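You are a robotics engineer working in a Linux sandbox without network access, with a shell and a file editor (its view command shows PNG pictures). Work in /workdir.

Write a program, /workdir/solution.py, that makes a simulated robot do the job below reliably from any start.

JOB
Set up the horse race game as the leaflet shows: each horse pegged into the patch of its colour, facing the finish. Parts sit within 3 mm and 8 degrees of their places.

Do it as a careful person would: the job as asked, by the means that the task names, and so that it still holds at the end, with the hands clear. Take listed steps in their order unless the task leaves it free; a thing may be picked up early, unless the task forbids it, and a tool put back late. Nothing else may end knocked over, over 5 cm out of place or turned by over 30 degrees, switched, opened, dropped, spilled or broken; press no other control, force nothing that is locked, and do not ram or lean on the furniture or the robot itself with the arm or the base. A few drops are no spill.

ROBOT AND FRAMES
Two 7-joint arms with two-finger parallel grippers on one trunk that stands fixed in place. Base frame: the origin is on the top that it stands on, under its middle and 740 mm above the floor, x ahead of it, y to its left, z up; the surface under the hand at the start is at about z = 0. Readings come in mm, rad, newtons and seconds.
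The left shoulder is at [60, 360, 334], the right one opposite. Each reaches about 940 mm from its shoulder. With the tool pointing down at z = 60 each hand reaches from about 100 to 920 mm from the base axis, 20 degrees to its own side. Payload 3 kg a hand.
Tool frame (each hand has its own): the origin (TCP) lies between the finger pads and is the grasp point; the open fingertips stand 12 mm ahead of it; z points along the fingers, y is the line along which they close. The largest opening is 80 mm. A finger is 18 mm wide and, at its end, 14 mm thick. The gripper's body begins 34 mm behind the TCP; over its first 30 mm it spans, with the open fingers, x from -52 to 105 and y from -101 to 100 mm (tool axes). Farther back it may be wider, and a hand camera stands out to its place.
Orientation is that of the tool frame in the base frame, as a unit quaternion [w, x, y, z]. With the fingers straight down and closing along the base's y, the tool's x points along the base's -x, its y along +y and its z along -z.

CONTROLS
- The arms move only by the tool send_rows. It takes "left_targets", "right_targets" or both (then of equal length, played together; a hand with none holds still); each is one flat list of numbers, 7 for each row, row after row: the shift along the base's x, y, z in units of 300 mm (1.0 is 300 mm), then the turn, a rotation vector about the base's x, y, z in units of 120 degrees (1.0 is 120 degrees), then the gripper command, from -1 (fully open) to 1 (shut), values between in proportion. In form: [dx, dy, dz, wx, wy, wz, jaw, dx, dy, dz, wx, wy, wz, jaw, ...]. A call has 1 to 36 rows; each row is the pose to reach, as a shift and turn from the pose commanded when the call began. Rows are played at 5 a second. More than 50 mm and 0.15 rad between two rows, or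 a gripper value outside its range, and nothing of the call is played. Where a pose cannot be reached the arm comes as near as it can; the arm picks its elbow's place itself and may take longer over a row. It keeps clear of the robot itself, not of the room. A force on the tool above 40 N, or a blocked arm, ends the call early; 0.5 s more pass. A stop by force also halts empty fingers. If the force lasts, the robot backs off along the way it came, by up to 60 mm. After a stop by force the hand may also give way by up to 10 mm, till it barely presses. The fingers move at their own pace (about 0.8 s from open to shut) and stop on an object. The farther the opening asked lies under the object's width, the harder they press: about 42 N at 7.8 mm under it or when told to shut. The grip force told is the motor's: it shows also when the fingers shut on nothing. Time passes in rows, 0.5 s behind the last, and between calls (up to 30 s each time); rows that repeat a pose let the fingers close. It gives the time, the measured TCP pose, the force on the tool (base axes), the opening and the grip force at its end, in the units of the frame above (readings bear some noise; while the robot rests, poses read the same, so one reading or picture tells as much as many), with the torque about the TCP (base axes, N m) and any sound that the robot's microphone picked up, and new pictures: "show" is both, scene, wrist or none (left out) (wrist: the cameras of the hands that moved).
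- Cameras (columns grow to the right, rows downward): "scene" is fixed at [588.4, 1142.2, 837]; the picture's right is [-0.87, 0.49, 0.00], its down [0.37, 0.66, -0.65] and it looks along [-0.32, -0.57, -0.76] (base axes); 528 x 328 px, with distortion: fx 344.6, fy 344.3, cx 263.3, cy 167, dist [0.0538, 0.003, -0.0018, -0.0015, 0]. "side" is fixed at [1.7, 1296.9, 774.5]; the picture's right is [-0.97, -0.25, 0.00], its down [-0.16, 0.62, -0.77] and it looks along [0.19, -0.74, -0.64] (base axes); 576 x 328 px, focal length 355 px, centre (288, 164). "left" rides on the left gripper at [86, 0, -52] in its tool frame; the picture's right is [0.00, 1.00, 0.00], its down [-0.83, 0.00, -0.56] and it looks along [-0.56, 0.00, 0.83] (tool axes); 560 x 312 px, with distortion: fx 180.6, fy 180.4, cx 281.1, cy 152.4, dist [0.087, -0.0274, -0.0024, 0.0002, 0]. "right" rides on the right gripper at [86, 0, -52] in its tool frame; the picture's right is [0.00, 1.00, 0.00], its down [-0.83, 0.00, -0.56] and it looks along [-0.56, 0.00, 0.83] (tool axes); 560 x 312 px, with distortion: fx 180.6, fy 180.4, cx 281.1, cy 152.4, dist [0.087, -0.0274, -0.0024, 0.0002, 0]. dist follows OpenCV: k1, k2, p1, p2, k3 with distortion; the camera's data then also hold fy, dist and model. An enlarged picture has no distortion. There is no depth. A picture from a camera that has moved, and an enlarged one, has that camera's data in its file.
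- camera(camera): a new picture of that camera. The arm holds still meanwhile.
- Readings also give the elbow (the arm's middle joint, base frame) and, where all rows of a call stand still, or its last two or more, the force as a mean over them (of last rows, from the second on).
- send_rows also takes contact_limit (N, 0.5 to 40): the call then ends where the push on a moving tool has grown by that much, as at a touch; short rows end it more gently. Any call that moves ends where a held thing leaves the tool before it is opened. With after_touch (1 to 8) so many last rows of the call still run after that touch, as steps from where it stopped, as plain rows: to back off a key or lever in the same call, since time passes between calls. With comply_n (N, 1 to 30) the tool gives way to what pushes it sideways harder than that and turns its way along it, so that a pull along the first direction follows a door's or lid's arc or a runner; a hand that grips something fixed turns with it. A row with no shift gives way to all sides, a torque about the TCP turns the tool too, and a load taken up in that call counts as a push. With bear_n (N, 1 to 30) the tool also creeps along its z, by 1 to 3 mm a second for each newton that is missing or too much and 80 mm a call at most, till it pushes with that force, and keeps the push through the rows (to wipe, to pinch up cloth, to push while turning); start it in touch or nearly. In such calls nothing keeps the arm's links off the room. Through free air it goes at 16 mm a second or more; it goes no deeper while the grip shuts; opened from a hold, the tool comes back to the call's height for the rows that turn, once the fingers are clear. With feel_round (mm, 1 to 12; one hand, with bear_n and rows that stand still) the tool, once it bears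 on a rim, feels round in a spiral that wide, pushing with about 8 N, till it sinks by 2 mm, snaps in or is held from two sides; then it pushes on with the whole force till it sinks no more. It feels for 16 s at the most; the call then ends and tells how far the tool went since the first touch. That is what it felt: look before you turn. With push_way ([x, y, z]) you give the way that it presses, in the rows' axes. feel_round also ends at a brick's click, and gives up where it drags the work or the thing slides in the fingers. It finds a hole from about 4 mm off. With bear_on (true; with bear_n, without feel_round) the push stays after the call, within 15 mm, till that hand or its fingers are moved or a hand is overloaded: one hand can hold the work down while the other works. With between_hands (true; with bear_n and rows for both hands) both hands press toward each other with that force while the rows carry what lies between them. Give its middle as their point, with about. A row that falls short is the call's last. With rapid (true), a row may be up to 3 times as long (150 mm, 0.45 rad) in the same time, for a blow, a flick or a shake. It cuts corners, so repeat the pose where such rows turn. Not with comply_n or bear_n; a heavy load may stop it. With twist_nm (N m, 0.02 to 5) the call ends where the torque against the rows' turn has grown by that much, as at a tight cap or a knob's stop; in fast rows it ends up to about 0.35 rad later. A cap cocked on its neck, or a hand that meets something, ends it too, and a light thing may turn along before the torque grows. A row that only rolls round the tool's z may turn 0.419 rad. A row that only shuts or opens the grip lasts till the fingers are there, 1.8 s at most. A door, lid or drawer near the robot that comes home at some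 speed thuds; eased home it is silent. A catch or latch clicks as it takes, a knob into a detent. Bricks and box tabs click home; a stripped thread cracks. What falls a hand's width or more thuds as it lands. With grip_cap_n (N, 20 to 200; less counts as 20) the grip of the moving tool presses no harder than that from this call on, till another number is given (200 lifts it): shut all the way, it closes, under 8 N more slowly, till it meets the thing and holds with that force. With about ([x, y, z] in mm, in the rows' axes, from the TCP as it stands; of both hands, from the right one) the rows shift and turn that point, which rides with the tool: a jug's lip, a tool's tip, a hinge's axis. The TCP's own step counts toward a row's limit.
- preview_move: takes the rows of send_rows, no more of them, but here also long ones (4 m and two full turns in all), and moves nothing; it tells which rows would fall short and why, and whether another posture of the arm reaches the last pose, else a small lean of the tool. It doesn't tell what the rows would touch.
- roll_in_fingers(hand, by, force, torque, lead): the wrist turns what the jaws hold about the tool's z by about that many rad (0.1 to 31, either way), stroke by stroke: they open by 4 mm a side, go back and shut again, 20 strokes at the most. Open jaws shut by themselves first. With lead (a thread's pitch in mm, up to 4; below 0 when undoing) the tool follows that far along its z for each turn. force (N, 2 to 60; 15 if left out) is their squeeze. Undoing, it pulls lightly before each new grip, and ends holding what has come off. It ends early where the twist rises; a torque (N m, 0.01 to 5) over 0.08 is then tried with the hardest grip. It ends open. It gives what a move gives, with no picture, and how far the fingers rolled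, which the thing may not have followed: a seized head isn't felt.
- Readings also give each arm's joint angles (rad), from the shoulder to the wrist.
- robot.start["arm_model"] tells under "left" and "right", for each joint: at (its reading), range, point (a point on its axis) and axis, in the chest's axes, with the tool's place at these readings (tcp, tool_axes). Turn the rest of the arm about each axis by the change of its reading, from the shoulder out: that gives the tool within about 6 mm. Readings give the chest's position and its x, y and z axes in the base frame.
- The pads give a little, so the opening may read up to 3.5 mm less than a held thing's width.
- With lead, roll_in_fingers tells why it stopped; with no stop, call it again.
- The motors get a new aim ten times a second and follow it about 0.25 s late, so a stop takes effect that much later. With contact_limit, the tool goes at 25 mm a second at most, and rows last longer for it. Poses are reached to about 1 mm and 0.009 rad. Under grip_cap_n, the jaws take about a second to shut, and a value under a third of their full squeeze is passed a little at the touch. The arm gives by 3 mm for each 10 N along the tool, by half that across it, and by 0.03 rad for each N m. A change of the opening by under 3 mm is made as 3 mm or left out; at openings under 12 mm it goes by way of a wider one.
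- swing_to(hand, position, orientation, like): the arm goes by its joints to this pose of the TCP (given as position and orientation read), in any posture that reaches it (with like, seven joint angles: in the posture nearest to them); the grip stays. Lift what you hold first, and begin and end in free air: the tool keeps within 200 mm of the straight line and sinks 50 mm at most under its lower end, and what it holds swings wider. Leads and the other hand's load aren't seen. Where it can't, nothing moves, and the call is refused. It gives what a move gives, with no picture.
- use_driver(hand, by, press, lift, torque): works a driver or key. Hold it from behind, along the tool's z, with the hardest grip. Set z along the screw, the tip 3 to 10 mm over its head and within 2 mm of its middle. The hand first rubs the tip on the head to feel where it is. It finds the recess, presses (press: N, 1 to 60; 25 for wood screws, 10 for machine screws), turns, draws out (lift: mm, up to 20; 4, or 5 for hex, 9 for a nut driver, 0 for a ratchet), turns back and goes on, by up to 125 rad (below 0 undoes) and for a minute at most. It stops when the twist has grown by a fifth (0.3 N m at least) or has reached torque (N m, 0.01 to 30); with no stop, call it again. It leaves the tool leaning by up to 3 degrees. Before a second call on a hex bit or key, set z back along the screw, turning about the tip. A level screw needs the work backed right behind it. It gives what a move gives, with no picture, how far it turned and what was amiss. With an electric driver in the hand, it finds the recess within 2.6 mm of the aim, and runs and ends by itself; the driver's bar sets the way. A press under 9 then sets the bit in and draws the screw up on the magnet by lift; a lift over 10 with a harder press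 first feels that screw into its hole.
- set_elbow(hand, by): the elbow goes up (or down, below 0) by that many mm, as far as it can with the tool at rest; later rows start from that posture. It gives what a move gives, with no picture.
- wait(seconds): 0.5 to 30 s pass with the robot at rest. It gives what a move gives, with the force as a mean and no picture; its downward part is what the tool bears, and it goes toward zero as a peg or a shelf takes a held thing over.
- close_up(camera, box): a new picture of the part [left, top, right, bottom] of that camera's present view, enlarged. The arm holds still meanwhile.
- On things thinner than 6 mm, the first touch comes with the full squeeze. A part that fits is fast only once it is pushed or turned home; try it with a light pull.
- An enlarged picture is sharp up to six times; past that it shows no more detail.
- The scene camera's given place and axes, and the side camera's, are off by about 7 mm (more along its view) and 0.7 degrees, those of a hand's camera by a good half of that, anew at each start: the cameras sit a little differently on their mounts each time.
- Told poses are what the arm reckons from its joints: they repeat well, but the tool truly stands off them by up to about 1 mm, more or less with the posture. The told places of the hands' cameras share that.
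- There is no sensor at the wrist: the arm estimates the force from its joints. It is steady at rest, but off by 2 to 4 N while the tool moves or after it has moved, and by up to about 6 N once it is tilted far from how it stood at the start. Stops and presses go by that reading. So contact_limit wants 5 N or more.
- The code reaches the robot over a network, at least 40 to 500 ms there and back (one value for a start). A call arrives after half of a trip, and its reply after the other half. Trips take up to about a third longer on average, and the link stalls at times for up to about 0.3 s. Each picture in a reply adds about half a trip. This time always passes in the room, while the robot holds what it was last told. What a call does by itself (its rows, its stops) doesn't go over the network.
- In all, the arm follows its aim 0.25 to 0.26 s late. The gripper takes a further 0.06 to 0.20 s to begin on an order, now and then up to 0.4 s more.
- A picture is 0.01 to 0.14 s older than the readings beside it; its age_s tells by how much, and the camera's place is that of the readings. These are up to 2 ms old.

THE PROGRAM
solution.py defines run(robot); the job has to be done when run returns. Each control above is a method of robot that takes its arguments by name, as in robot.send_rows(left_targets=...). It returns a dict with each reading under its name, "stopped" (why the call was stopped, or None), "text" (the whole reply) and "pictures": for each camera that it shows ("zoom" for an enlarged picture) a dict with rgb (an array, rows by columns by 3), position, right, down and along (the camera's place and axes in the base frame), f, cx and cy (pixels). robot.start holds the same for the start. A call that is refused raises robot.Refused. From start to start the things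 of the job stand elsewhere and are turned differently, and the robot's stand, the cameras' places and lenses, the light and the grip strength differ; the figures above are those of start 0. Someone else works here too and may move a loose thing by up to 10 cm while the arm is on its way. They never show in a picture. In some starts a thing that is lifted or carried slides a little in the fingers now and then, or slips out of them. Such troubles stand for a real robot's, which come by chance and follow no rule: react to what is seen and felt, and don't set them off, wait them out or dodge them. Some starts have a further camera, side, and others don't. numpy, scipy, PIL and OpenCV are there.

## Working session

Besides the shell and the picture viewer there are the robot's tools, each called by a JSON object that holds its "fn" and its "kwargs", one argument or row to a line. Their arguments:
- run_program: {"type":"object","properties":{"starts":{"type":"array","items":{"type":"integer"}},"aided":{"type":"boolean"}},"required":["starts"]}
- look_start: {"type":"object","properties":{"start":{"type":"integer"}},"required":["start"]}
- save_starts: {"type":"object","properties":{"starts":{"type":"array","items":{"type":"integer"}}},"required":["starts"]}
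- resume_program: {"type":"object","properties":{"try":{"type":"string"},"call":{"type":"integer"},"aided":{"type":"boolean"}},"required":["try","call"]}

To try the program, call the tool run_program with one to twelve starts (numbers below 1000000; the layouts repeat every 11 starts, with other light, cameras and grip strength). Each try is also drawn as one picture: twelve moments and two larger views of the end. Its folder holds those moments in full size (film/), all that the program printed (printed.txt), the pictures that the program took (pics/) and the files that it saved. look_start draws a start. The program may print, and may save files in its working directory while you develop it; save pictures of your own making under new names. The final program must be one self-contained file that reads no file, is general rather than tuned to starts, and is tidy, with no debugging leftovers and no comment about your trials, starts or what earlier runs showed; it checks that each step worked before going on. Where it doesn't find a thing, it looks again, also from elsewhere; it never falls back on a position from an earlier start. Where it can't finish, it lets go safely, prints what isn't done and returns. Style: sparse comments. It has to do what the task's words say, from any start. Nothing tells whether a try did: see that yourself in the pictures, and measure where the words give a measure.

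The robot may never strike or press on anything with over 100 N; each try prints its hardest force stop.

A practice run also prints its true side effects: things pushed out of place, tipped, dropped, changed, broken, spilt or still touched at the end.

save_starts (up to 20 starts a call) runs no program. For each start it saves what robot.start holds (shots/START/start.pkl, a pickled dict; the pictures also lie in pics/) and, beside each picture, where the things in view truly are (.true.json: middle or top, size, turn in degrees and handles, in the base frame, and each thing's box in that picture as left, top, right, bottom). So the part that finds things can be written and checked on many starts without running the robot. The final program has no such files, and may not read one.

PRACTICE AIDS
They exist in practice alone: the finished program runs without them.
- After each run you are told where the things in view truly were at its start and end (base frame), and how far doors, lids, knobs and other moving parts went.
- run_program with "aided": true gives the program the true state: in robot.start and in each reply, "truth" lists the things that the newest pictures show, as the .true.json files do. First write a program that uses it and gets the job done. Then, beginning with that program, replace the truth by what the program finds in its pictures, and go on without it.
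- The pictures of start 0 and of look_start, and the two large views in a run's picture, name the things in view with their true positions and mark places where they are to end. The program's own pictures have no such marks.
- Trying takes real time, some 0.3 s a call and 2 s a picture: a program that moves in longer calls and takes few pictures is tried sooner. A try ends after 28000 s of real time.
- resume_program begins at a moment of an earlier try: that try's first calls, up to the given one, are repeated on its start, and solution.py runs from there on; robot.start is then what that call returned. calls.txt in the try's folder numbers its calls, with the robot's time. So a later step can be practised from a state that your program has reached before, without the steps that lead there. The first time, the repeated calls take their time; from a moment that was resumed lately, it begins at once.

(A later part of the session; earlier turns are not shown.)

```bash
cd /workdir; ls -la src dev | head -100; wc -l src/*.py; cat dev/mk.sh; cat src/a_geometry.py
```

```text
dev:
total 13240
drwxr-xr-x 3 agent agent    4096 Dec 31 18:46 .
drwxr-xr-x 8 agent agent    4096 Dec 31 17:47 ..
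-rw-r--r-- 1 agent agent    1033 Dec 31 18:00 O.pkl
-rw-r--r-- 1 agent agent    2996 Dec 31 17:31 base.py
-rw-r--r-- 1 agent agent    4455 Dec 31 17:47 boardfit.py
-rwxr-xr-x 1 agent agent     250 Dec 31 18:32 both.sh
-rw-r--r-- 1 agent agent     839 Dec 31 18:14 c1.py
-rw-r--r-- 1 agent agent    3203 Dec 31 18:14 c2.py
drwxr-xr-x 2 agent agent    4096 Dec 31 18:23 cache
-rw-r--r-- 1 agent agent    1788 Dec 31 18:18 data.py
-rw-r--r-- 1 agent agent     398 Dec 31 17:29 e1.py
-rw-r--r-- 1 agent agent    1091 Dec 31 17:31 e2.py
-rw-r--r-- 1 agent agent     699 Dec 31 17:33 e3.py
-rw-r--r-- 1 agent agent    1179 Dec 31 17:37 e4.py
-rw-r--r-- 1 agent agent    2168 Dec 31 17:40 e5.py
-rw-r--r-- 1 agent agent    3015 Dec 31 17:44 e6.py
-rw-r--r-- 1 agent agent    1283 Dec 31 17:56 e7.py
-rw-r--r-- 1 agent agent    3318 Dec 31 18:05 e8.py
-rw-r--r-- 1 agent agent    2240 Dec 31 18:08 e9.py
-rw-r--r-- 1 agent agent 1182182 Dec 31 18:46 g.png
-rw-r--r-- 1 agent agent 1342608 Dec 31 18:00 g1.png
-rw-r--r-- 1 agent agent 2164145 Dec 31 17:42 g2.png
-rw-r--r-- 1 agent agent 2742649 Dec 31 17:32 g3.png
-rw-r--r-- 1 agent agent     535 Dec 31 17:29 grid.py
-rw-r--r-- 1 agent agent    1533 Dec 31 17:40 kin.py
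-rw-r--r-- 1 agent agent     619 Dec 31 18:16 l1.py
-rw-r--r-- 1 agent agent    1615 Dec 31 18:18 lib.py
-rw-r--r-- 1 agent agent     632 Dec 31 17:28 listtruth.py
-rw-r--r-- 1 agent agent     457 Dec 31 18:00 m010.pkl
-rw-r--r-- 1 agent agent     739 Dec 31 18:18 m1.py
-rw-r--r-- 1 agent agent    1358 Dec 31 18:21 m2.py
-rw-r--r-- 1 agent agent    2361 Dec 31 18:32 m3.py
-rw-r--r-- 1 agent agent 2720822 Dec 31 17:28 m_left.png
-rw-r--r-- 1 agent agent 3212634 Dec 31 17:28 m_scene.png
-rwxr-xr-x 1 agent agent     163 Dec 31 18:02 mk.sh
-rw-r--r-- 1 agent agent     413 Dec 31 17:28 mont.py
-rw-r--r-- 1 agent agent     604 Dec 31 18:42 p1.py
-rw-r--r-- 1 agent agent     988 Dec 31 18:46 p2.py
-rw-r--r-- 1 agent agent    2410 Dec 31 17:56 probe.py
-rw-r--r-- 1 agent agent     687 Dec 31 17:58 t1.py
-rw-r--r-- 1 agent agent     717 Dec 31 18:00 t2.py
-rw-r--r-- 1 agent agent     665 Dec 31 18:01 t3.py
-rw-r--r-- 1 agent agent     244 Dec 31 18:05 t4.py
-rw-r--r-- 1 agent agent     601 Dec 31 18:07 t5.py
-rw-r--r-- 1 agent agent    1277 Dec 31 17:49 t_kin.py
-rw-r--r-- 1 agent agent    1571 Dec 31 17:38 util.py
-rw-r--r-- 1 agent agent     282 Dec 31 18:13 v1.py
-rw-r--r-- 1 agent agent     387 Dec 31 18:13 v2.py
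-rw-r--r-- 1 agent agent    1772 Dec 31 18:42 world.py

src:
total 92
drwxr-xr-x 2 agent agent  4096 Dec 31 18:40 .
drwxr-xr-x 8 agent agent  4096 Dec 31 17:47 ..
-rw-r--r-- 1 agent agent  3996 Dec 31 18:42 a_geometry.py
-rw-r--r-- 1 agent agent  6098 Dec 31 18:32 b2_models.py
-rw-r--r-- 1 agent agent  7642 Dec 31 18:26 b_shapes.py
-rw-r--r-- 1 agent agent  5941 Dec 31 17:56 c_kinematics.py
-rw-r--r-- 1 agent agent  6767 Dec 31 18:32 d2_matching.py
-rw-r--r-- 1 agent agent  6155 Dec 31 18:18 d_vision.py
-rw-r--r-- 1 agent agent 10806 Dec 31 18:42 e_motion.py
-rw-r--r-- 1 agent agent  5881 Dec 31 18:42 f_cell.py
-rw-r--r-- 1 agent agent  4282 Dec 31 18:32 g_finding.py
-rw-r--r-- 1 agent agent 11094 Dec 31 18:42 h_planning.py
  137 src/a_geometry.py
  113 src/b2_models.py
  146 src/b_shapes.py
  108 src/c_kinematics.py
  114 src/d2_matching.py
  120 src/d_vision.py
  223 src/e_motion.py
  110 src/f_cell.py
   74 src/g_finding.py
  175 src/h_planning.py
 1320 total
#!/bin/sh
cd /workdir; cat src/a_geometry.py src/b_shapes.py src/b2_models.py src/c_kinematics.py src/d_vision.py src/e_motion.py src/f_cell.py "$@" > solution.py
"""Sets up the horse race game: horses, fences, cup, posts and beam, in the leaflet's order."""
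import functools
import heapq
import itertools
from collections import namedtuple

import cv2
import numpy as np
from scipy.optimize import least_squares
from scipy.spatial.transform import Rotation

# ---------------------------------------------------------------- geometry (mm, 4x4 poses)

EYE = np.eye(4)


def unit(v):
    v = np.asarray(v, float)
    return v / np.maximum(np.linalg.norm(v, axis=-1, keepdims=True), 1e-9)


def pose(R=np.eye(3), p=(0, 0, 0)):
    T = np.eye(4)
    T[:3, :3], T[:3, 3] = R, p
    return T


def shift(x=0.0, y=0.0, z=0.0):
    return pose(p=(x, y, z))


def turn(axis, degrees):
    return pose(Rotation.from_euler(axis, degrees, degrees=True).as_matrix())


def twist(v):
    return pose(Rotation.from_rotvec(v[3:]).as_matrix(), v[:3])


def untwist(T):
    return np.r_[T[:3, 3], Rotation.from_matrix(T[:3, :3]).as_rotvec()]


def inv(T):
    return np.linalg.inv(T)


def apply(T, X):
    return X @ np.swapaxes(T[..., :3, :3], -1, -2) + (T[..., None, :3, 3] if T.ndim > 2 else T[:3, 3])


def frame(y, z, p):
    return pose(np.column_stack([np.cross(y, z), y, z]), p)


def heading(v):
    return np.degrees(np.arctan2(v[1], v[0]))


def angle(a, b):
    return np.degrees(np.arccos(np.clip(unit(a) @ unit(b), -1, 1)))


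def lattice(*axes):
    return np.stack(np.meshgrid(*axes, indexing="ij"), -1).reshape(-1, len(axes)).astype(float)


def span(lo, hi, step):
    return np.linspace(lo, hi, max(2, int(np.ceil((hi - lo) / step)) + 1))


def dot(a, b):
    return (a * b).sum(-1)


class Box:
    def __init__(self, lo, hi, T=EYE):
        lo, hi = np.array(lo, float), np.array(hi, float)
        self.T, self.half = T @ shift(*(lo + hi) / 2), (hi - lo) / 2
        self.centre, self.extent = self.T[:3, 3], np.abs(self.T[:3, :3]) @ self.half

    def at(self, T):
        return Box(-self.half, self.half, T @ self.T)

    def local(self, X):
        return (X - self.centre) @ self.T[:3, :3]

    def distance(self, X):
        d = np.abs(self.local(X)) - self.half
        return np.linalg.norm(np.maximum(d, 0), axis=-1) + np.minimum(d.max(-1), 0)

    def hides(self, X, eye):
        start = self.local(eye)
        ray = self.local(X) - start + 1e-9
        a, b = (-self.half - start) / ray, (self.half - start) / ray
        enter, leave = np.minimum(a, b).max(-1), np.maximum(a, b).min(-1)
        return (enter < leave) & (enter < 0.995) & (enter > 0)

    def skin(self, step):
        X = lattice(*(span(-h, h, step) for h in self.half))
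        return apply(self.T, X[(np.abs(X) > self.half - 1e-6).any(1)])


class Ball:
    def __init__(self, centre, radius):
        self.centre, self.extent = np.array(centre, float), radius

    def distance(self, X):
        return np.linalg.norm(X - self.centre, axis=-1) - self.extent

    def hides(self, X, eye):
        ray = X - eye
        nearest = np.clip(ray @ (self.centre - eye) / dot(ray, ray), 0, 1)
        return self.distance(eye + ray * nearest[..., None]) < 0


def clearance(solids, X, cap=25.0):
    """Distance of points from the nearest solid, up to cap."""
    flat = X.reshape(-1, 3)
    gap = np.full(len(flat), float(cap))
    lo, hi = flat.min(0, initial=np.inf) - cap, flat.max(0, initial=-np.inf) + cap
    for solid in solids:
        if (solid.centre - solid.extent < hi).all() and (solid.centre + solid.extent > lo).all():
            near = (np.abs(flat - solid.centre) < solid.extent + cap).all(1)
            gap[near] = np.minimum(gap[near], solid.distance(flat[near]))
    return gap.reshape(X.shape[:-1])


def hidden(solids, X, eye):
    out = np.zeros(X.shape[:-1], bool)
    for solid in solids:
        ray = solid.centre - eye
        radius = np.linalg.norm(solid.extent)
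        near = Ball(solid.centre, radius).hides(X, eye) if ray @ ray > radius ** 2 else ~out
        if near.any():
            out[near] |= solid.hides(X[near], eye)
    return out
```

```bash
cd /workdir; cat src/b_shapes.py src/b2_models.py
```

```text
# ---------------------------------------------------------------- shapes

# Edge rows: centre, tangent, the two face normals, rounding radius, role, polarity.
CREASE, SMOOTH, PAINT = range(3)
Piece = namedtuple("Piece", "edges skin colour contains")
X_AXIS, Y_AXIS, Z_AXIS = np.eye(3)


def edge_rows(centres, tangent, first, second, radius=0.0, role=CREASE, polarity=0):
    columns = [np.broadcast_to(v, centres.shape) for v in (centres, tangent, first, second)]
    return np.hstack(columns + [np.broadcast_to(v, len(centres))[:, None] for v in (radius, role, polarity)])


def between(a, b, step):
    count = max(1, round(np.linalg.norm(b - a) / step))
    return a + (b - a) * (np.arange(count)[:, None] + .5) / count


def prism(outline, half, colour, rounding=0.0, step=1.6, y=0.0):
    """An anticlockwise outline in x and z, drawn out along y."""
    outline = np.array(outline, float)
    corners = np.c_[outline[:, 0], np.full(len(outline), y), outline[:, 1]]
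    sides = unit(np.roll(corners, -1, 0) - corners)
    normals = np.cross(Y_AXIS, sides)
    edges, skin = [], []
    for a, b, side, normal, before in zip(corners, np.roll(corners, -1, 0), sides, normals, np.roll(normals, 1, 0)):
        rim = between(a, b, step)
        for face in (Y_AXIS, -Y_AXIS):
            edges.append(edge_rows(rim + face * (half - rounding) - normal * rounding, side, normal, face, rounding))
        if before @ side < 0:
            across = between(a - half * Y_AXIS, a + half * Y_AXIS, step) - (normal + before) * rounding
            edges.append(edge_rows(across, Y_AXIS, normal, before, rounding, CREASE if normal @ before < .85 else SMOOTH))
        wall = (rim[:, None] + between(-half * Y_AXIS, half * Y_AXIS, step)).reshape(-1, 3)
        skin.append(np.hstack([wall, np.broadcast_to(normal, wall.shape)]))

    def contains(X):
        inside = np.zeros(X.shape[:-1], bool)
        for (x0, z0), (x1, z1) in zip(outline, np.roll(outline, -1, 0)):
            if z0 != z1:
                inside ^= ((z0 > X[..., 2]) != (z1 > X[..., 2])) & (X[..., 0] < x0 + (X[..., 2] - z0) * (x1 - x0) / (z1 - z0))
        return inside & (np.abs(X[..., 1] - y) < half)

    lo, hi = corners.min(0), corners.max(0)
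    sheet = lattice(np.arange(lo[0] + step / 2, hi[0], step), [y], np.arange(lo[2] + step / 2, hi[2], step))
    sheet = sheet[contains(sheet)]
    skin += [np.hstack([sheet + face * half, np.broadcast_to(face, sheet.shape)]) for face in (Y_AXIS, -Y_AXIS)]
    return Piece(np.vstack(edges), np.vstack(skin), colour, contains)


def slab(x0, x1, z0, z1, half, colour, rounding=0.0, step=1.6):
    return prism([(x0, z0), (x1, z0), (x1, z1), (x0, z1)], half, colour, rounding, step)


def lathe(profile, colour, x=0.0, step=1.6):
    """A profile of radius and height, from the bottom up, turned about z."""
    profile, origin = np.array(profile, float), x * X_AXIS
    slopes = unit(np.diff(profile, axis=0))

    def around(radial, height, angles):
        return np.c_[radial * np.cos(angles), radial * np.sin(angles), np.full(len(angles), height)]

    def circle(radius):
        return np.linspace(0, 2 * np.pi, max(6, round(2 * np.pi * radius / step)), endpoint=False)

    edges, skin, sectors = [], [], np.arange(8) * np.pi / 4
    for i, (a, b, (dr, dz)) in enumerate(zip(profile, profile[1:], slopes)):
        for r, z in between(a, b, step):
            skin.append(np.hstack([origin + around(r, z, circle(r)), around(dz, -dr, circle(r))]))
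            if dz > .4:
                centres = np.tile(origin + (z + r * dr / dz) * Z_AXIS, (8, 1))
                edges.append(edge_rows(centres, around(dr, dz, sectors), around(dz, -dr, sectors - np.pi / 8),
                                       around(dz, -dr, sectors + np.pi / 8), r / dz, SMOOTH))
        er, ez = slopes[i - 1]
        if i and er * dz - ez * dr > 0:
            angles = circle(a[0])
            edges.append(edge_rows(origin + around(*a, angles), around(1, 0, angles + np.pi / 2), around(dz, -dr, angles),
                                   around(ez, -er, angles), 0, CREASE if er * dr + ez * dz < .85 else SMOOTH))
    solid = prism(profile, 1, colour).contains

    def contains(X):
        radius = np.hypot(X[..., 0] - x, X[..., 1]) + 1e-3
        return solid(np.stack([radius, 0 * radius, X[..., 2]], -1))

    return Piece(np.vstack(edges), np.vstack(skin), colour, contains)


def stroke(a, b, normal, polarity=0, step=2.5):
    a, b = np.array(a, float), np.array(b, float)
    return edge_rows(between(a, b, step), unit(b - a), normal, normal, 0, PAINT, polarity)


def ring(centre, radius, count, upright=False):
    angles = np.linspace(0, 2 * np.pi, count, endpoint=False)
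    out = np.c_[np.cos(angles), np.sin(angles), 0 * angles]
    normal = out if upright else Z_AXIS
    return edge_rows(centre + radius * out, np.cross(Z_AXIS, out), normal, normal, 0, PAINT)


class Shape:
    """Edges and coloured skin of a thing in its own frame, which has x along it and z up from its seat.

    Stances are the tilts at which it can rest, each with the range of headings worth trying.
    """

    def __init__(self, pieces, stances, marks=(), paint=None, boxes=None, convex=False):
        self.stances = stances
        self.edges = np.vstack([p.edges for p in pieces] + list(marks))
        skin = np.vstack([p.skin for p in pieces])
        colours = np.concatenate([np.full(len(p.skin), p.colour, dtype="U8") for p in pieces])
        outer = ~np.any([p.contains(skin[:, :3] + .3 * skin[:, 3:]) for p in pieces], 0)
        self.skin, self.normals, self.colours = skin[outer, :3], skin[outer, 3:], colours[outer]
        if paint:
            paint(self.skin, self.normals, self.colours)
        self.lo, self.hi = self.skin.min(0), self.skin.max(0)
        self.centre, self.size = (self.lo + self.hi) / 2, np.linalg.norm(self.hi - self.lo)
        self.boxes = boxes or [Box(self.lo, self.hi)]
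        self.hull = np.vstack([box.skin(max(9, self.size / 25)) for box in self.boxes])
        self.filled = None
        if not convex:
            axes = [np.arange(lo - .75, hi + 1, .5) for lo, hi in zip(self.lo, self.hi)]
            cells = lattice(*axes).reshape(*map(len, axes), 3)
            self.filled = np.any([p.contains(cells) for p in pieces], 0)

    def shades(self, X, eye):
        """Which points the shape itself hides from the eye."""
        if self.filled is None:
            return np.zeros(len(X), bool)
        ray = unit(eye - X) + 1e-9
        depth = np.maximum((self.lo - X) / ray, (self.hi - X) / ray).min(1).clip(0)
        steps = X[:, None] + ray[:, None] * (depth[:, None] * np.linspace(0, 1, 28) ** 1.5)[..., None]
        cells = np.clip((steps - self.lo + 1) * 2, 0, np.array(self.filled.shape) - 1).astype(int)
        return self.filled[cells[..., 0], cells[..., 1], cells[..., 2]].any(1)

    def lines(self, eye):
        """Edges turned to the eye: points, tangents, outward normals, whether each is a sure one, and polarity."""
        centre, tangent, first, second = (self.edges[:, i:i + 3] for i in (0, 3, 6, 9))
        radius, role, polarity = self.edges[:, 12:].T
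        ray = unit(eye - centre - unit(first + second) * radius[:, None])
        a, b = dot(first, ray), dot(second, ray)
        contour = a * b < 0
        outward = unit(np.where(contour[:, None], first * np.abs(b)[:, None] + second * np.abs(a)[:, None], first + second))
        shown = contour | ((role != SMOOTH) & (np.minimum(a, b) > .12))
        points = centre + outward * radius[:, None]
        return points[shown], tangent[shown], outward[shown], (contour | (role == PAINT))[shown], polarity[shown]


PATCHES = {"yellow": (-132, 18), "blue": (-68, 54), "red": (-132, 90),
           "black": (-68, -90), "orange": (-132, -54), "purple": (-68, -18)}
BOARD_HEIGHT, BLOCK_HEIGHT, PEG, POST_HEIGHT = 22, 20, 10, 76
HORSE_OUTLINE = [
    (-28.7, 29.8), (-31, 27.9), (-24.9, 24.7), (-18, 25.9), (-17.6, 22.8), (-19.7, 18.9), (-24.3, 17.3),
    (-30.4, 11.9), (-28.6, 9.9), (-23.3, 14), (-18.1, 14.8), (-14.4, 16.5), (-14.8, 14), (-18.4, 11.8), (-21.4, 6),
    (-18.4, 6), (-16.2, 9.7), (-10.6, 12.3), (-7.4, 17.8), (-2, 16.6), (4.9, 16.7), (9.2, 13.4), (12.1, 11),
    (7.3, 7.7), (8.2, 6), (10.4, 6), (16.2, 10.4), (13.2, 15.9), (18.8, 15.4), (28.6, 9.2), (29.8, 11.6),
    (19.7, 19), (14.4, 20.4), (15, 24.1), (18.1, 29.1), (21.1, 29.1), (25.6, 25.3), (29.3, 24.7), (31, 27.2),
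    (27.6, 32.2), (24.2, 35.9), (23.4, 40), (21.2, 37.2), (16.2, 37.9), (17.3, 35.9), (11.6, 35.9), (13.1, 34.1),
    (7.5, 32.4), (4.4, 29.1), (-3.2, 27.7), (-10.4, 29.7), (-15.6, 29.1), (-19.2, 31), (-24.3, 31.6), (-29.7, 35.8)]


def peg(x=0.0):
    return lathe([(0, -PEG), (1.5, -PEG), (3, 1.5 - PEG), (3, 0), (0, 0)], "wood", x)


def horse_shape():
    label = [(-6, 17), (6, 17), (6, 27), (-6, 27)]
    marks = [stroke((a[0], 5 * s, a[1]), (b[0], 5 * s, b[1]), s * Y_AXIS, 0, 1.6)
             for s in (1, -1) for a, b in zip(label, label[1:] + label[:1])]

    def paint(X, normals, colours):
        colours[(np.abs(normals[:, 1]) > .5) & (np.abs(X[:, 0]) < 6.5) & (np.abs(X[:, 2] - 22) < 5.5)] = ""

    boxes = [Box((-31, -5, 9), (31, 5, 36)), Box((12, -5, 36), (26, 5, 40)), Box((-25, -6.5, 0), (25, 6.5, 9)),
             Box((-19, -3, -PEG), (19, 3, 0))]
    pieces = [prism(HORSE_OUTLINE, 5, "own"), slab(-25, 25, 0, 6, 6.5, "wood", .8), peg(-16), peg(16)]
    return Shape(pieces, {0: 360, 93: 360, -93: 360}, marks, paint, boxes)


def fence_shape():
    posts = [slab(x - 5, x + 5, 0, 30, 5, "own", .8, 2) for x in (-48, 0, 48)]
    rails = [slab(-56, 56, z, z + 7, 4, "own", .8, 2) for z in (8.5, 21.5)]
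    boxes = [Box((-56, -5, 8), (56, 5, 30))] + [Box((x - 5, -5, z), (x + 5, 5, 8)) for x, z in ((-48, -PEG), (0, 0), (48, -PEG))]
    return Shape(posts + rails + [peg(-48), peg(48)], {0: 180, 90: 360}, boxes=boxes)


def cup_shape():
    profile = [(0, 0), (11, 0), (11, 4.5), (4, 7), (4, 15), (11, 22), (13, 40), (11.5, 40), (9.7, 23), (0, 19)]
    boxes = [Box((-12, -12, 18), (12, 12, 40)), Box((-10, -10, 0), (10, 10, 6)), Box((-3, -3, -PEG), (3, 3, 18))]
    return Shape([lathe(profile, "own"), peg()], {0: 0, 87: 360, 180: 0}, boxes=boxes)


def post_shape():
    bands, top = np.linspace(14.6, 70.6, 6), POST_HEIGHT
    shaft = lathe([(0, 0), (9, 0), (9, 4), (7, 6), (7, top), (0, top)], "white")
    tip = lathe([(0, top), (3, top), (3, top + 8.5), (1.5, top + PEG), (0, top + PEG)], "wood")

    def paint(X, normals, colours):
        colours[np.searchsorted(bands, X[:, 2]) % 2 == 1] = "own"

    boxes = [Box((-7, -7, 0), (7, 7, top)), Box((-3, -3, -PEG), (3, 3, top + PEG))]
    marks = [ring(z * Z_AXIS, 7, 24, upright=True) for z in bands]
    return Shape([shaft, tip, peg()], {0: 0, 91.6: 360}, marks, paint, boxes)


def beam_shape():
    def paint(X, normals, colours):
        colours[(np.abs(normals[:, 1]) > .5) & (np.abs(X[:, 0]) < 64)] = ""

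    return Shape([slab(-134, 134, 0, 26, 8, "own", 1.2, 2)], {0: 180, 90: 180}, paint=paint, convex=True)


def block_shape(length, width):
    return Shape([slab(-length / 2, length / 2, -BLOCK_HEIGHT, 0, width / 2, "own", 1.5, 4)], {0: 180}, convex=True)


def leaflet_shape():
    """The lowest strip of the sheet with its two pictures; the boxes take in the whole stand."""
    lean = turn("y", -62)
    outline = apply(lean, np.array([(0, 0, -3), (100, 0, -3), (100, 0, 0), (0, 0, 0.)]))[:, ::2]
    pictures = [[(16, -56), (84, -56), (84, -146), (16, -146)], [(15, 130), (56, 152), (73, 84), (43, 50)]]
    marks = [stroke(*apply(lean, np.c_[[a, b], [0, 0]]), lean[:3, 2])
             for corners in pictures for a, b in zip(corners, corners[1:] + corners[:1])]

    def paint(X, normals, colours):
        sheet = X @ lean[:3, :2]
        for corners in pictures:
            colours[[cv2.pointPolygonTest(np.float32(corners), tuple(point), False) > 0 for point in sheet]] = "own"

    boxes = [Box((0, -210, -3), (300, 210, 0), lean), Box((0, -210, 0), (193, 210, 4)), Box((70, -210, 0), (193, 210, 125))]
    return Shape([prism(outline, 210, "", 0, 4)], {0: 40}, marks, paint, boxes, convex=True)


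def board_shape():
    holes = ([(x, y) for x in range(-148, 77, 32) for y in range(-90, 91, 36)]
             + [(x, y) for x in (-152, -56, -24, 72, 116) for y in (-122, 122)] + [(158, 18)])
    marks = [ring(np.array([x, y, 0]), 3.6, 10) for x, y in holes]
    for y, s in itertools.product(range(-108, 109, 36), (1, -1)):
        marks.append(stroke((-175, y + .8 * s, 0), (102, y + .8 * s, 0), Z_AXIS, s, 6))
    for (x, y), s in itertools.product(PATCHES.values(), (1, -1)):
        marks.append(stroke((x - 24, y + 14 * s, 0), (x + 24, y + 14 * s, 0), Z_AXIS, 0, 4))
        marks.append(stroke((x + 28 * s, y - 10, 0), (x + 28 * s, y + 10, 0), Z_AXIS))
    marks += [stroke((x, -108, 0), (x, 108, 0), Z_AXIS, 0, 4) for x in (104, 116, 128)]
    marks += [stroke((104, y, 0), (128, y, 0), Z_AXIS, 0, 6) for y in range(-108, 109, 12)]

    def paint(X, normals, colours):
        top = normals[:, 2] > .5
        colours[top] = "green"
        track = top & (X[:, 0] < 128) & (np.abs(X[:, 1]) < 108)
        chequer = np.where(((X[track, 0] - 104) // 12 + X[track, 1] // 12) % 2, "black", "white")
        colours[track] = np.where(X[track, 0] > 104, chequer, "own")
        for colour, centre in PATCHES.items():
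            colours[top & (np.abs(X[:, :2] - centre) < (26, 12)).all(1)] = colour

    return Shape([slab(-180, 180, -BOARD_HEIGHT, 0, 136, "", 1.5, 4)], {0: 360}, marks, paint, convex=True)


BOARD, LEAFLET, BLOCKS = board_shape(), leaflet_shape(), (block_shape(175, 210), block_shape(130, 240))
HORSE, FENCE, CUP, POST, BEAM = horse_shape(), fence_shape(), cup_shape(), post_shape(), beam_shape()
```

```bash
cd /workdir; cat src/c_kinematics.py src/e_motion.py
```

```text
# ---------------------------------------------------------------- arm and hand shapes

LINKS = [(0, 0, 0), (0, 0, -90), (0, 316, 90), (82.5, 0, 90), (-82.5, 384, -90), (0, 0, 90), (88, 207, 90)]
JOINT_SIGNS = {"left": [-1, 1, -1, -1, -1, -1, -1], "right": [1, 1, 1, -1, 1, -1, 1]}
JOINT_ZEROS = np.array([0, 0, 0, 0, 0, np.pi, np.pi])
SWIVELS = np.radians([0, 180] + [s * a for a in (3, 7, 12, 19, 28, 40, 55, 70, 88, 108, 130, 155) for s in (1, -1)])
# Balls round the links: frame, centre, radius.
BALLS = np.array([
    (0, 0, 0, -105, 66), (1, 0, 0, 0, 62), (1, 0, 0, 72, 62), (1, 0, 0, -72, 62),
    (2, 0, 0, -215, 66), (2, 0, 0, -145, 58), (2, 15, 0, -75, 62),
    (3, 0, 0, 55, 60), (3, 0, 0, -55, 60), (4, 0, 0, -290, 62), (4, 0, 0, -215, 58),
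    (4, 0, 45, -150, 45), (4, 0, 85, -85, 38), (4, 0, 78, 0, 56), (5, 0, 0, 0, 55),
    (6, 0, 0, -250, 50), (6, 0, 0, -200, 48), (6, 0, 0, -150, 48)], float)
UPPER_ARM, ELBOW, WRIST = 4, 7, 13
PALM = [Box((-20, -102, -110), (21, 102, -40)), Box((-17, -96, -42), (17, 96, -34)),
        Box((-53, -17, -85), (-20, 17, -45)), Box((-14, -13, -28), (14, 13, 1), shift(86, 0, -52) @ turn("y", -34)),
        Box((20, -6, -98), (80, 6, -68)), Box((-36, -50, -152), (36, 92, -110))]
DOWNWARD = turn("y", 180)
CAMERA = frame(unit([-0.8268, 0, -0.5624]), unit([-0.5624, 0, 0.8268]), (86, 0, -52))
TABLE = Box((-1200, -2000, -100), (1200, 2000, 0))
STAND = ([Ball((0, 0, z), 51) for z in (10, 40, 70)] + [Box((-125, -30, 80), (75, 30, 117))]
         + [Box((-22, -22, 0), (22, 22, 900), shift(-10, 0, 115) @ turn("y", -13))]
         + [Ball((60, y, z), r) for y in (-360, 360) for z, r in ((0, 78), (40, 75), (80, 70), (125, 64), (170, 60))]
         + [Box((-94, y - w, 0), (60, y + w, z)) for y in (-360, 360) for w, z in ((95, 25), (70, 110))])


def fingers(width):
    w = width / 2
    halves = [((-9, w, -6), (9, w + 15, 12)), ((-10, w + 9, -15), (10, w + 21, -6)),
              ((-11, w + 10, -34), (11, w + 27, -15))]
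    return [Box(lo, hi, turn("z", a)) for lo, hi in halves for a in (0, 180)]


PALM_POINTS = np.vstack([b.skin(s) for b, s in zip(PALM, (13, 9, 16, 14, 20, 30))])
PALM_CORNERS = np.vstack([b.skin(36) for b in PALM])


def hand_points(width, fine=True):
    if fine:
        return np.vstack([PALM_POINTS] + [b.skin(6.5) for b in fingers(width)])
    return np.vstack([PALM_CORNERS] + [b.skin(20) for b in fingers(width)])


class Chain:
    """Forward and inverse kinematics of one arm, in the joint angles that the robot tells."""

    def __init__(self, start, side):
        model = start["arm_model"][side]
        self.shoulder = np.array(start["chest position"]) + model["point"][0]
        self.low, self.high = np.array(model["range"]).T
        self.signs = np.array(JOINT_SIGNS[side])

    def frames(self, q):
        q = np.atleast_2d(q) * self.signs + JOINT_ZEROS
        T, out = shift(*self.shoulder), []
        for (a, d, alpha), t in zip(LINKS, q.T):
            Z = np.tile(shift(z=d), (len(t), 1, 1))
            Z[:, 0, 0], Z[:, 0, 1], Z[:, 1, 0], Z[:, 1, 1] = np.cos(t), -np.sin(t), np.sin(t), np.cos(t)
            ca, sa = np.cos(np.radians(alpha)), np.sin(np.radians(alpha))
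            T = T @ np.array([[1, 0, 0, a], [0, ca, -sa, 0], [0, sa, ca, 0], [0, 0, 0, 1]]) @ Z
            out.append(T)
        return np.stack(out, 1)

    def balls(self, frames):
        F = frames[:, BALLS[:, 0].astype(int)]
        return (F[..., :3, :3] @ BALLS[:, 1:4, None])[..., 0] + F[..., :3, 3]

    def postures(self, T):
        """All sampled postures for tool poses T (n, 4, 4): (n, k, 7), nan where there is none."""
        x7, y7, z7, p = (T[:, None, :3, i] for i in range(4))
        out = (p - 207 * z7 - self.shoulder) * [1, 1, 0]
        out = unit(out) + [0, 0, -1] * dot(unit(out), z7)[..., None]
        q7 = np.arctan2(-dot(out, y7), dot(out, x7)) + np.tile(SWIVELS, 4)
        bend, flip = (np.repeat(s, len(SWIVELS)) for s in ([1, -1, 1, -1], [1, 1, -1, -1]))
        cos, sin = (lambda a: np.cos(a)[..., None]), (lambda a: np.sin(a)[..., None])
        x6, y6 = x7 * cos(q7) - y7 * sin(q7), -z7
        D = self.shoulder - (p - 207 * z7 - 88 * x6)
        upper, lower, lean = np.hypot(82.5, 316), np.hypot(82.5, 384), np.arctan2(384, -82.5)
        with np.errstate(invalid="ignore"):
            inner = np.arccos((upper ** 2 + lower ** 2 - dot(D, D)) / (2 * upper * lower))
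            q4 = inner - lean - np.arctan2(316, -82.5)
            across, along = upper * np.cos(lean - inner) + 82.5, upper * np.sin(lean - inner) - 384
            dx, dy = dot(D, x6), dot(D, y6)
            q6 = np.arctan2(dx, dy) + bend * np.arccos(along / np.hypot(dx, dy))
            z5, x5 = x6 * sin(q6) + y6 * cos(q6), x6 * cos(q6) - y6 * sin(q6)
            x4 = (D - along[..., None] * z5) / across[..., None]
            q5 = np.arctan2(-dot(x5, np.cross(x4, z5)), dot(x5, x4))
            x3, z3 = x4 * cos(q4) - z5 * sin(q4), x4 * sin(q4) + z5 * cos(q4)
            q2, q1 = flip * np.arccos(z3[..., 2]), np.arctan2(flip * z3[..., 1], flip * z3[..., 0])
            c1, s1 = np.cos(q1), np.sin(q1)
            q3 = np.arctan2(x3[..., 1] * c1 - x3[..., 0] * s1,
                            (x3[..., 0] * c1 + x3[..., 1] * s1) * np.cos(q2) - x3[..., 2] * np.sin(q2))
            q = (np.stack([q1, q2, q3, q4, q5, q6, q7], -1) - JOINT_ZEROS) * self.signs
            q = (q - self.low) % (2 * np.pi) + self.low
            q[~(self.slack(q) > 0.03).all(-1)] = np.nan
        return q

    def slack(self, q):
        return np.minimum(q - self.low, self.high - q)

    def strain(self, q):
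        """How awkward postures are; infinite for none."""
        near_end = np.maximum(0, 1 - self.slack(q) / [.4, .3, .4, .2, .4, .3, .35]) ** 2
        stretched = np.maximum(0, 1.05 - q[..., 3]) ** 2 * 12
        cost = 2 * near_end.sum(-1) + stretched + q ** 2 @ [.05, .1, .5, 0, .3, 0, 0]
        return np.where(np.isnan(cost), np.inf, cost)



# ---------------------------------------------------------------- moving an arm

JOINT_PACE = np.array([1, 1, 1, 1, .7, .7, .5])
TRANSIT_GAP = 14


class Halt(Exception):
    """A step did not work out."""


class Arm:
    def __init__(self, cell, side):
        self.cell, self.side = cell, side
        self.chain = Chain(cell.robot.start, side)
        self.lens = cell.robot.start["pictures"][side]
        self.mount = None
        self.load = self.hold = None
        self.opening, self.reluctance = 80.0, 0
        self.rest = self.folded(np.radians(45) * np.sign(self.chain.shoulder[1]) * self.chain.signs[0], -.8)
        self.read(cell.robot.start)

    @property
    def other(self):
        return next(arm for arm in self.cell.arms if arm is not self)

    def read(self, reply):
        rotation = Rotation.from_quat(np.roll(reply[self.side + "_orientation"], -1))
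        self.T = pose(rotation.as_matrix(), reply[self.side + "_position"])
        self.q = np.array(reply[self.side + "_joint angles"], float)
        self.width = reply[self.side + "_grip_width"]
        if self.load:
            self.load.T = self.T @ self.hold

    def body(self, q=None, width=None):
        frames = self.chain.frames(self.q if q is None else q)
        T = self.T if q is None else frames[0, 6]
        links = [Ball(centre, radius) for centre, radius in zip(self.chain.balls(frames)[0], BALLS[:, 4])]
        return links + [box.at(T) for box in PALM + fingers(self.width if width is None else width)]

    def outline(self):
        points = hand_points(self.width, fine=False)
        return np.vstack([points, apply(self.hold, self.load.shape.hull)]) if self.load else points

    def surroundings(self):
        return self.cell.solids(self.load) + self.other.body()

    def room(self, q, solids, points, hand=True):
        """Least gap of each posture to the solids and to the arm itself."""
        frames = self.chain.frames(q)
        balls, X, radii = self.chain.balls(frames), apply(frames[:, 6], points), BALLS[:, 4]
        gaps = [clearance(solids if hand else [], X), clearance(solids, balls[:, UPPER_ARM:], 95) - radii[UPPER_ARM:]]
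        for i in range(WRIST - 1):
            gaps.append(np.linalg.norm(X - balls[:, i, None], axis=-1) - radii[i])
            if i < ELBOW:
                gaps.append(np.linalg.norm(balls[:, WRIST:] - balls[:, i, None], axis=-1) - radii[i] - radii[WRIST:])
        return np.hstack(gaps).min(1)

    def travel(self, q, start=None):
        return np.abs((q - (self.q if start is None else start)) * JOINT_PACE).max(-1)

    def nearest_posture(self, T, like):
        options = self.chain.postures(T[None])[0]
        distance = np.nan_to_num(np.linalg.norm(options - like, axis=1), nan=np.inf)
        return options[distance.argmin()] if distance.min() < 2 else None

    def folded(self, first, last):
        return np.array([first, -.45, 0, 2.35, 0, 1.24, last])

    def detours(self, goal):
        ends = [self.q, goal, (self.q + goal) / 2]
        raised = [self.nearest_posture(shift(z=rise) @ self.chain.frames(q)[0, 6], q)
                  for q in ends for rise in (45, 110, 200, 320)]
        facing = [heading(self.chain.frames(q)[0, 6, :3, 3] - self.chain.shoulder) for q in ends[:2]]
        folded = [self.folded(np.radians(a) * self.chain.signs[0], q[6]) for a in facing + [0] for q in ends[:2]]
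        eased = [(a + b) / 2 for a, b in zip(ends, (folded[0], folded[3]))]
        return [q for q in raised + folded + eased if q is not None]

    def route(self, goal, barred=()):
        """Postures through which the goal is reached in free air, or None."""
        solids, points = self.surroundings(), self.outline()
        nodes = [self.q, goal] + self.detours(goal)
        tight = self.room(np.array(nodes[:2]), solids, points) - 1.5

        def passable(i, j):
            if any(self.travel(nodes[i], a) + self.travel(nodes[j], b) < .1 for a, b in barred):
                return False
            q = np.linspace(nodes[i], nodes[j], int(self.travel(nodes[j], nodes[i]) / .025) + 3)
            need = [np.full(len(q), TRANSIT_GAP)] + [tight[k] + 40 * self.travel(q, nodes[k]) for k in (0, 1)]
            return (self.room(q, solids, points) >= np.min(need, 0)).all()

        queue, reached = [(0, 0, (0,))], set()
        while queue:
            _, cost, path = heapq.heappop(queue)
            last = path[-1]
            if last in reached or (last and not passable(path[-2], last)):
                continue
            if last == 1:
                return [nodes[i] for i in path[1:]]
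            reached.add(last)
            for i in set(range(len(nodes))) - reached:
                further = cost + .6 + self.travel(nodes[i], nodes[last])
                heapq.heappush(queue, (further + self.travel(nodes[i], goal), further, path + (i,)))
        return None

    def legs(self, start, end):
        """Splits a swing so that the tool keeps near the straight line in each leg."""
        track = self.chain.frames(np.linspace(start, end, 9))[:, 6, :3, 3]
        bow = np.linalg.norm(track - np.linspace(track[0], track[-1], 9), axis=1).max()
        if bow < 130 and track[:, 2].min() > min(track[0, 2], track[-1, 2]) - 30:
            return [end]
        return self.legs(start, (start + end) / 2) + self.legs((start + end) / 2, end)

    def swing(self, q):
        """Goes to a posture by the joints, or along the same track by rows where the robot won't swing."""
        T = self.chain.frames(q)[0, 6]
        try:
            reply = self.cell.call("swing_to", hand=self.side, position=T[:3, 3].tolist(), like=q.tolist(),
                                   orientation=np.roll(Rotation.from_matrix(T[:3, :3]).as_quat(), 1).tolist())
        except self.cell.robot.Refused:
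            count = int(np.abs(q - self.q).sum() / .045) + 2
            if count > 36:
                return self.travel(q) < 1.3 and self.swing((self.q + q) / 2) and self.swing(q)
            rows = self.rows(self.chain.frames(np.linspace(self.q, q, count + 1)[1:])[:, 6])
            if not self.reaches(rows):
                return False
            reply = self.cell.call("send_rows", **rows)
        self.check(reply)
        return True

    def go(self, goal):
        """Brings the arm to a posture through free air; False if there is no way."""
        barred = []
        while self.travel(goal) > .01:
            path = self.route(goal, barred) if len(barred) < 2 else None
            if path is None:
                return False
            for q in path:
                start = self.q
                if not all(self.swing(leg) for leg in self.legs(start, q)):
                    barred.append((start, q))
                    break
            else:
                break
        return True

    def rows(self, poses):
        moves = (poses[:, :3, 3] - self.T[:3, 3]) / 300
        spins = Rotation.from_matrix(poses[:, :3, :3] @ self.T[:3, :3].T).as_rotvec() / np.radians(120)
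        return {self.side + "_targets": np.c_[moves, spins, np.full(len(poses), 1 - self.opening / 40)].ravel().tolist()}

    def line(self, goal, step):
        change = untwist(inv(self.T) @ goal)
        count = int(np.clip(np.ceil(max(np.linalg.norm(change[:3]) / step, np.linalg.norm(change[3:]) / .1)), 1, 36))
        return self.rows(np.array([self.T @ twist(change * k / count) for k in range(1, count + 1)]))

    def reaches(self, rows):
        return "fall short" not in self.cell.robot.preview_move(**rows)["text"]

    def slide(self, goal, step=30, **options):
        """Moves the tool in a straight line; True if it was stopped on the way."""
        reply = self.cell.call("send_rows", **self.line(goal, step), **options)
        self.check(reply, may_stop=True)
        return bool(reply["stopped"])

    def grip(self, opening):
        self.opening = float(opening)
        self.cell.call("send_rows", **{self.side + "_targets": [0] * 6 + [1 - self.opening / 40]})

    def check(self, reply, may_stop=False):
        if self.load and self.width < 3:
            part, self.load = self.load, None
            part.known = False
            raise Halt(f"the {part.name} slipped out")
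        if reply["stopped"] and not may_stop:
            raise Halt(f"the {self.side} arm was stopped")

    def park(self):
        return self.travel(self.rest) < .2 or self.go(self.rest)

    def backed_off(self, q):
        return self.nearest_posture(self.chain.frames(q)[0, 6] @ shift(z=-BACK_OFF), q)

    def free_postures(self, poses, solids):
        """For each tool pose the easiest posture whose links are clear, and its cost."""
        options = self.chain.postures(poses)
        strain = self.chain.strain(options)
        q, cost = options[:, 0].copy(), np.full(len(poses), np.inf)
        for choice in strain.argsort(1).T[[0, 3, 7, 12]]:
            rows = np.flatnonzero(strain[np.arange(len(poses)), choice] < np.minimum(cost, 12))
            if len(rows):
                gap = self.room(options[rows, choice[rows]], solids, PALM_CORNERS[::2], hand=False)
                trial = strain[rows, choice[rows]] + crowding(gap * .4, 2)
                better = rows[trial < cost[rows]]
                q[better], cost[better] = options[better, choice[better]], trial[trial < cost[rows]]
        return q, cost

    def best_postures(self, poses):
        """For each tool pose the easiest posture and its cost."""
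        q = self.chain.postures(poses)
        cost = self.chain.strain(q) + .35 * np.nan_to_num(self.travel(q))
        return q[np.arange(len(q)), cost.argmin(1)], cost.min(1)

    def tool_poses_to_see(self, target, distances, elevations, bearings):
        """Tool poses that have the target a little below the middle of the picture."""
        return np.array([shift(*target) @ turn("z", bearing) @ turn("y", elevation) @ shift(-distance)
                         @ turn("y", 4 - 55.8) @ DOWNWARD @ shift(*-CAMERA[:3, 3])
                         for distance, elevation, bearing in lattice(distances, elevations, bearings)])

    def blockers(self, tool=None):
        return ([box.at(self.T if tool is None else tool) for box in PALM[:3] + fingers(self.width)]
                + self.body()[:WRIST] + self.other.body() + STAND)

    def look(self, points, zoom=None):
        """A picture of the hand's camera that takes in these points."""
        d = apply(inv(self.T @ CAMERA), points)
        ray = d[:, :2] / np.maximum(d[:, 2:], 1)
        ray *= 1 + .06 * dot(ray, ray).clip(0, 1.5)[:, None]
        uv = ray * self.lens["f"] + [self.lens["cx"], self.lens["cy"]]
        view = View(self.cell.photograph(self.side, uv.min(0) - 4, uv.max(0) + 4, zoom), EYE if self.mount is None else self.mount)
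        view.blockers = self.blockers(view.tool)
        return view
```

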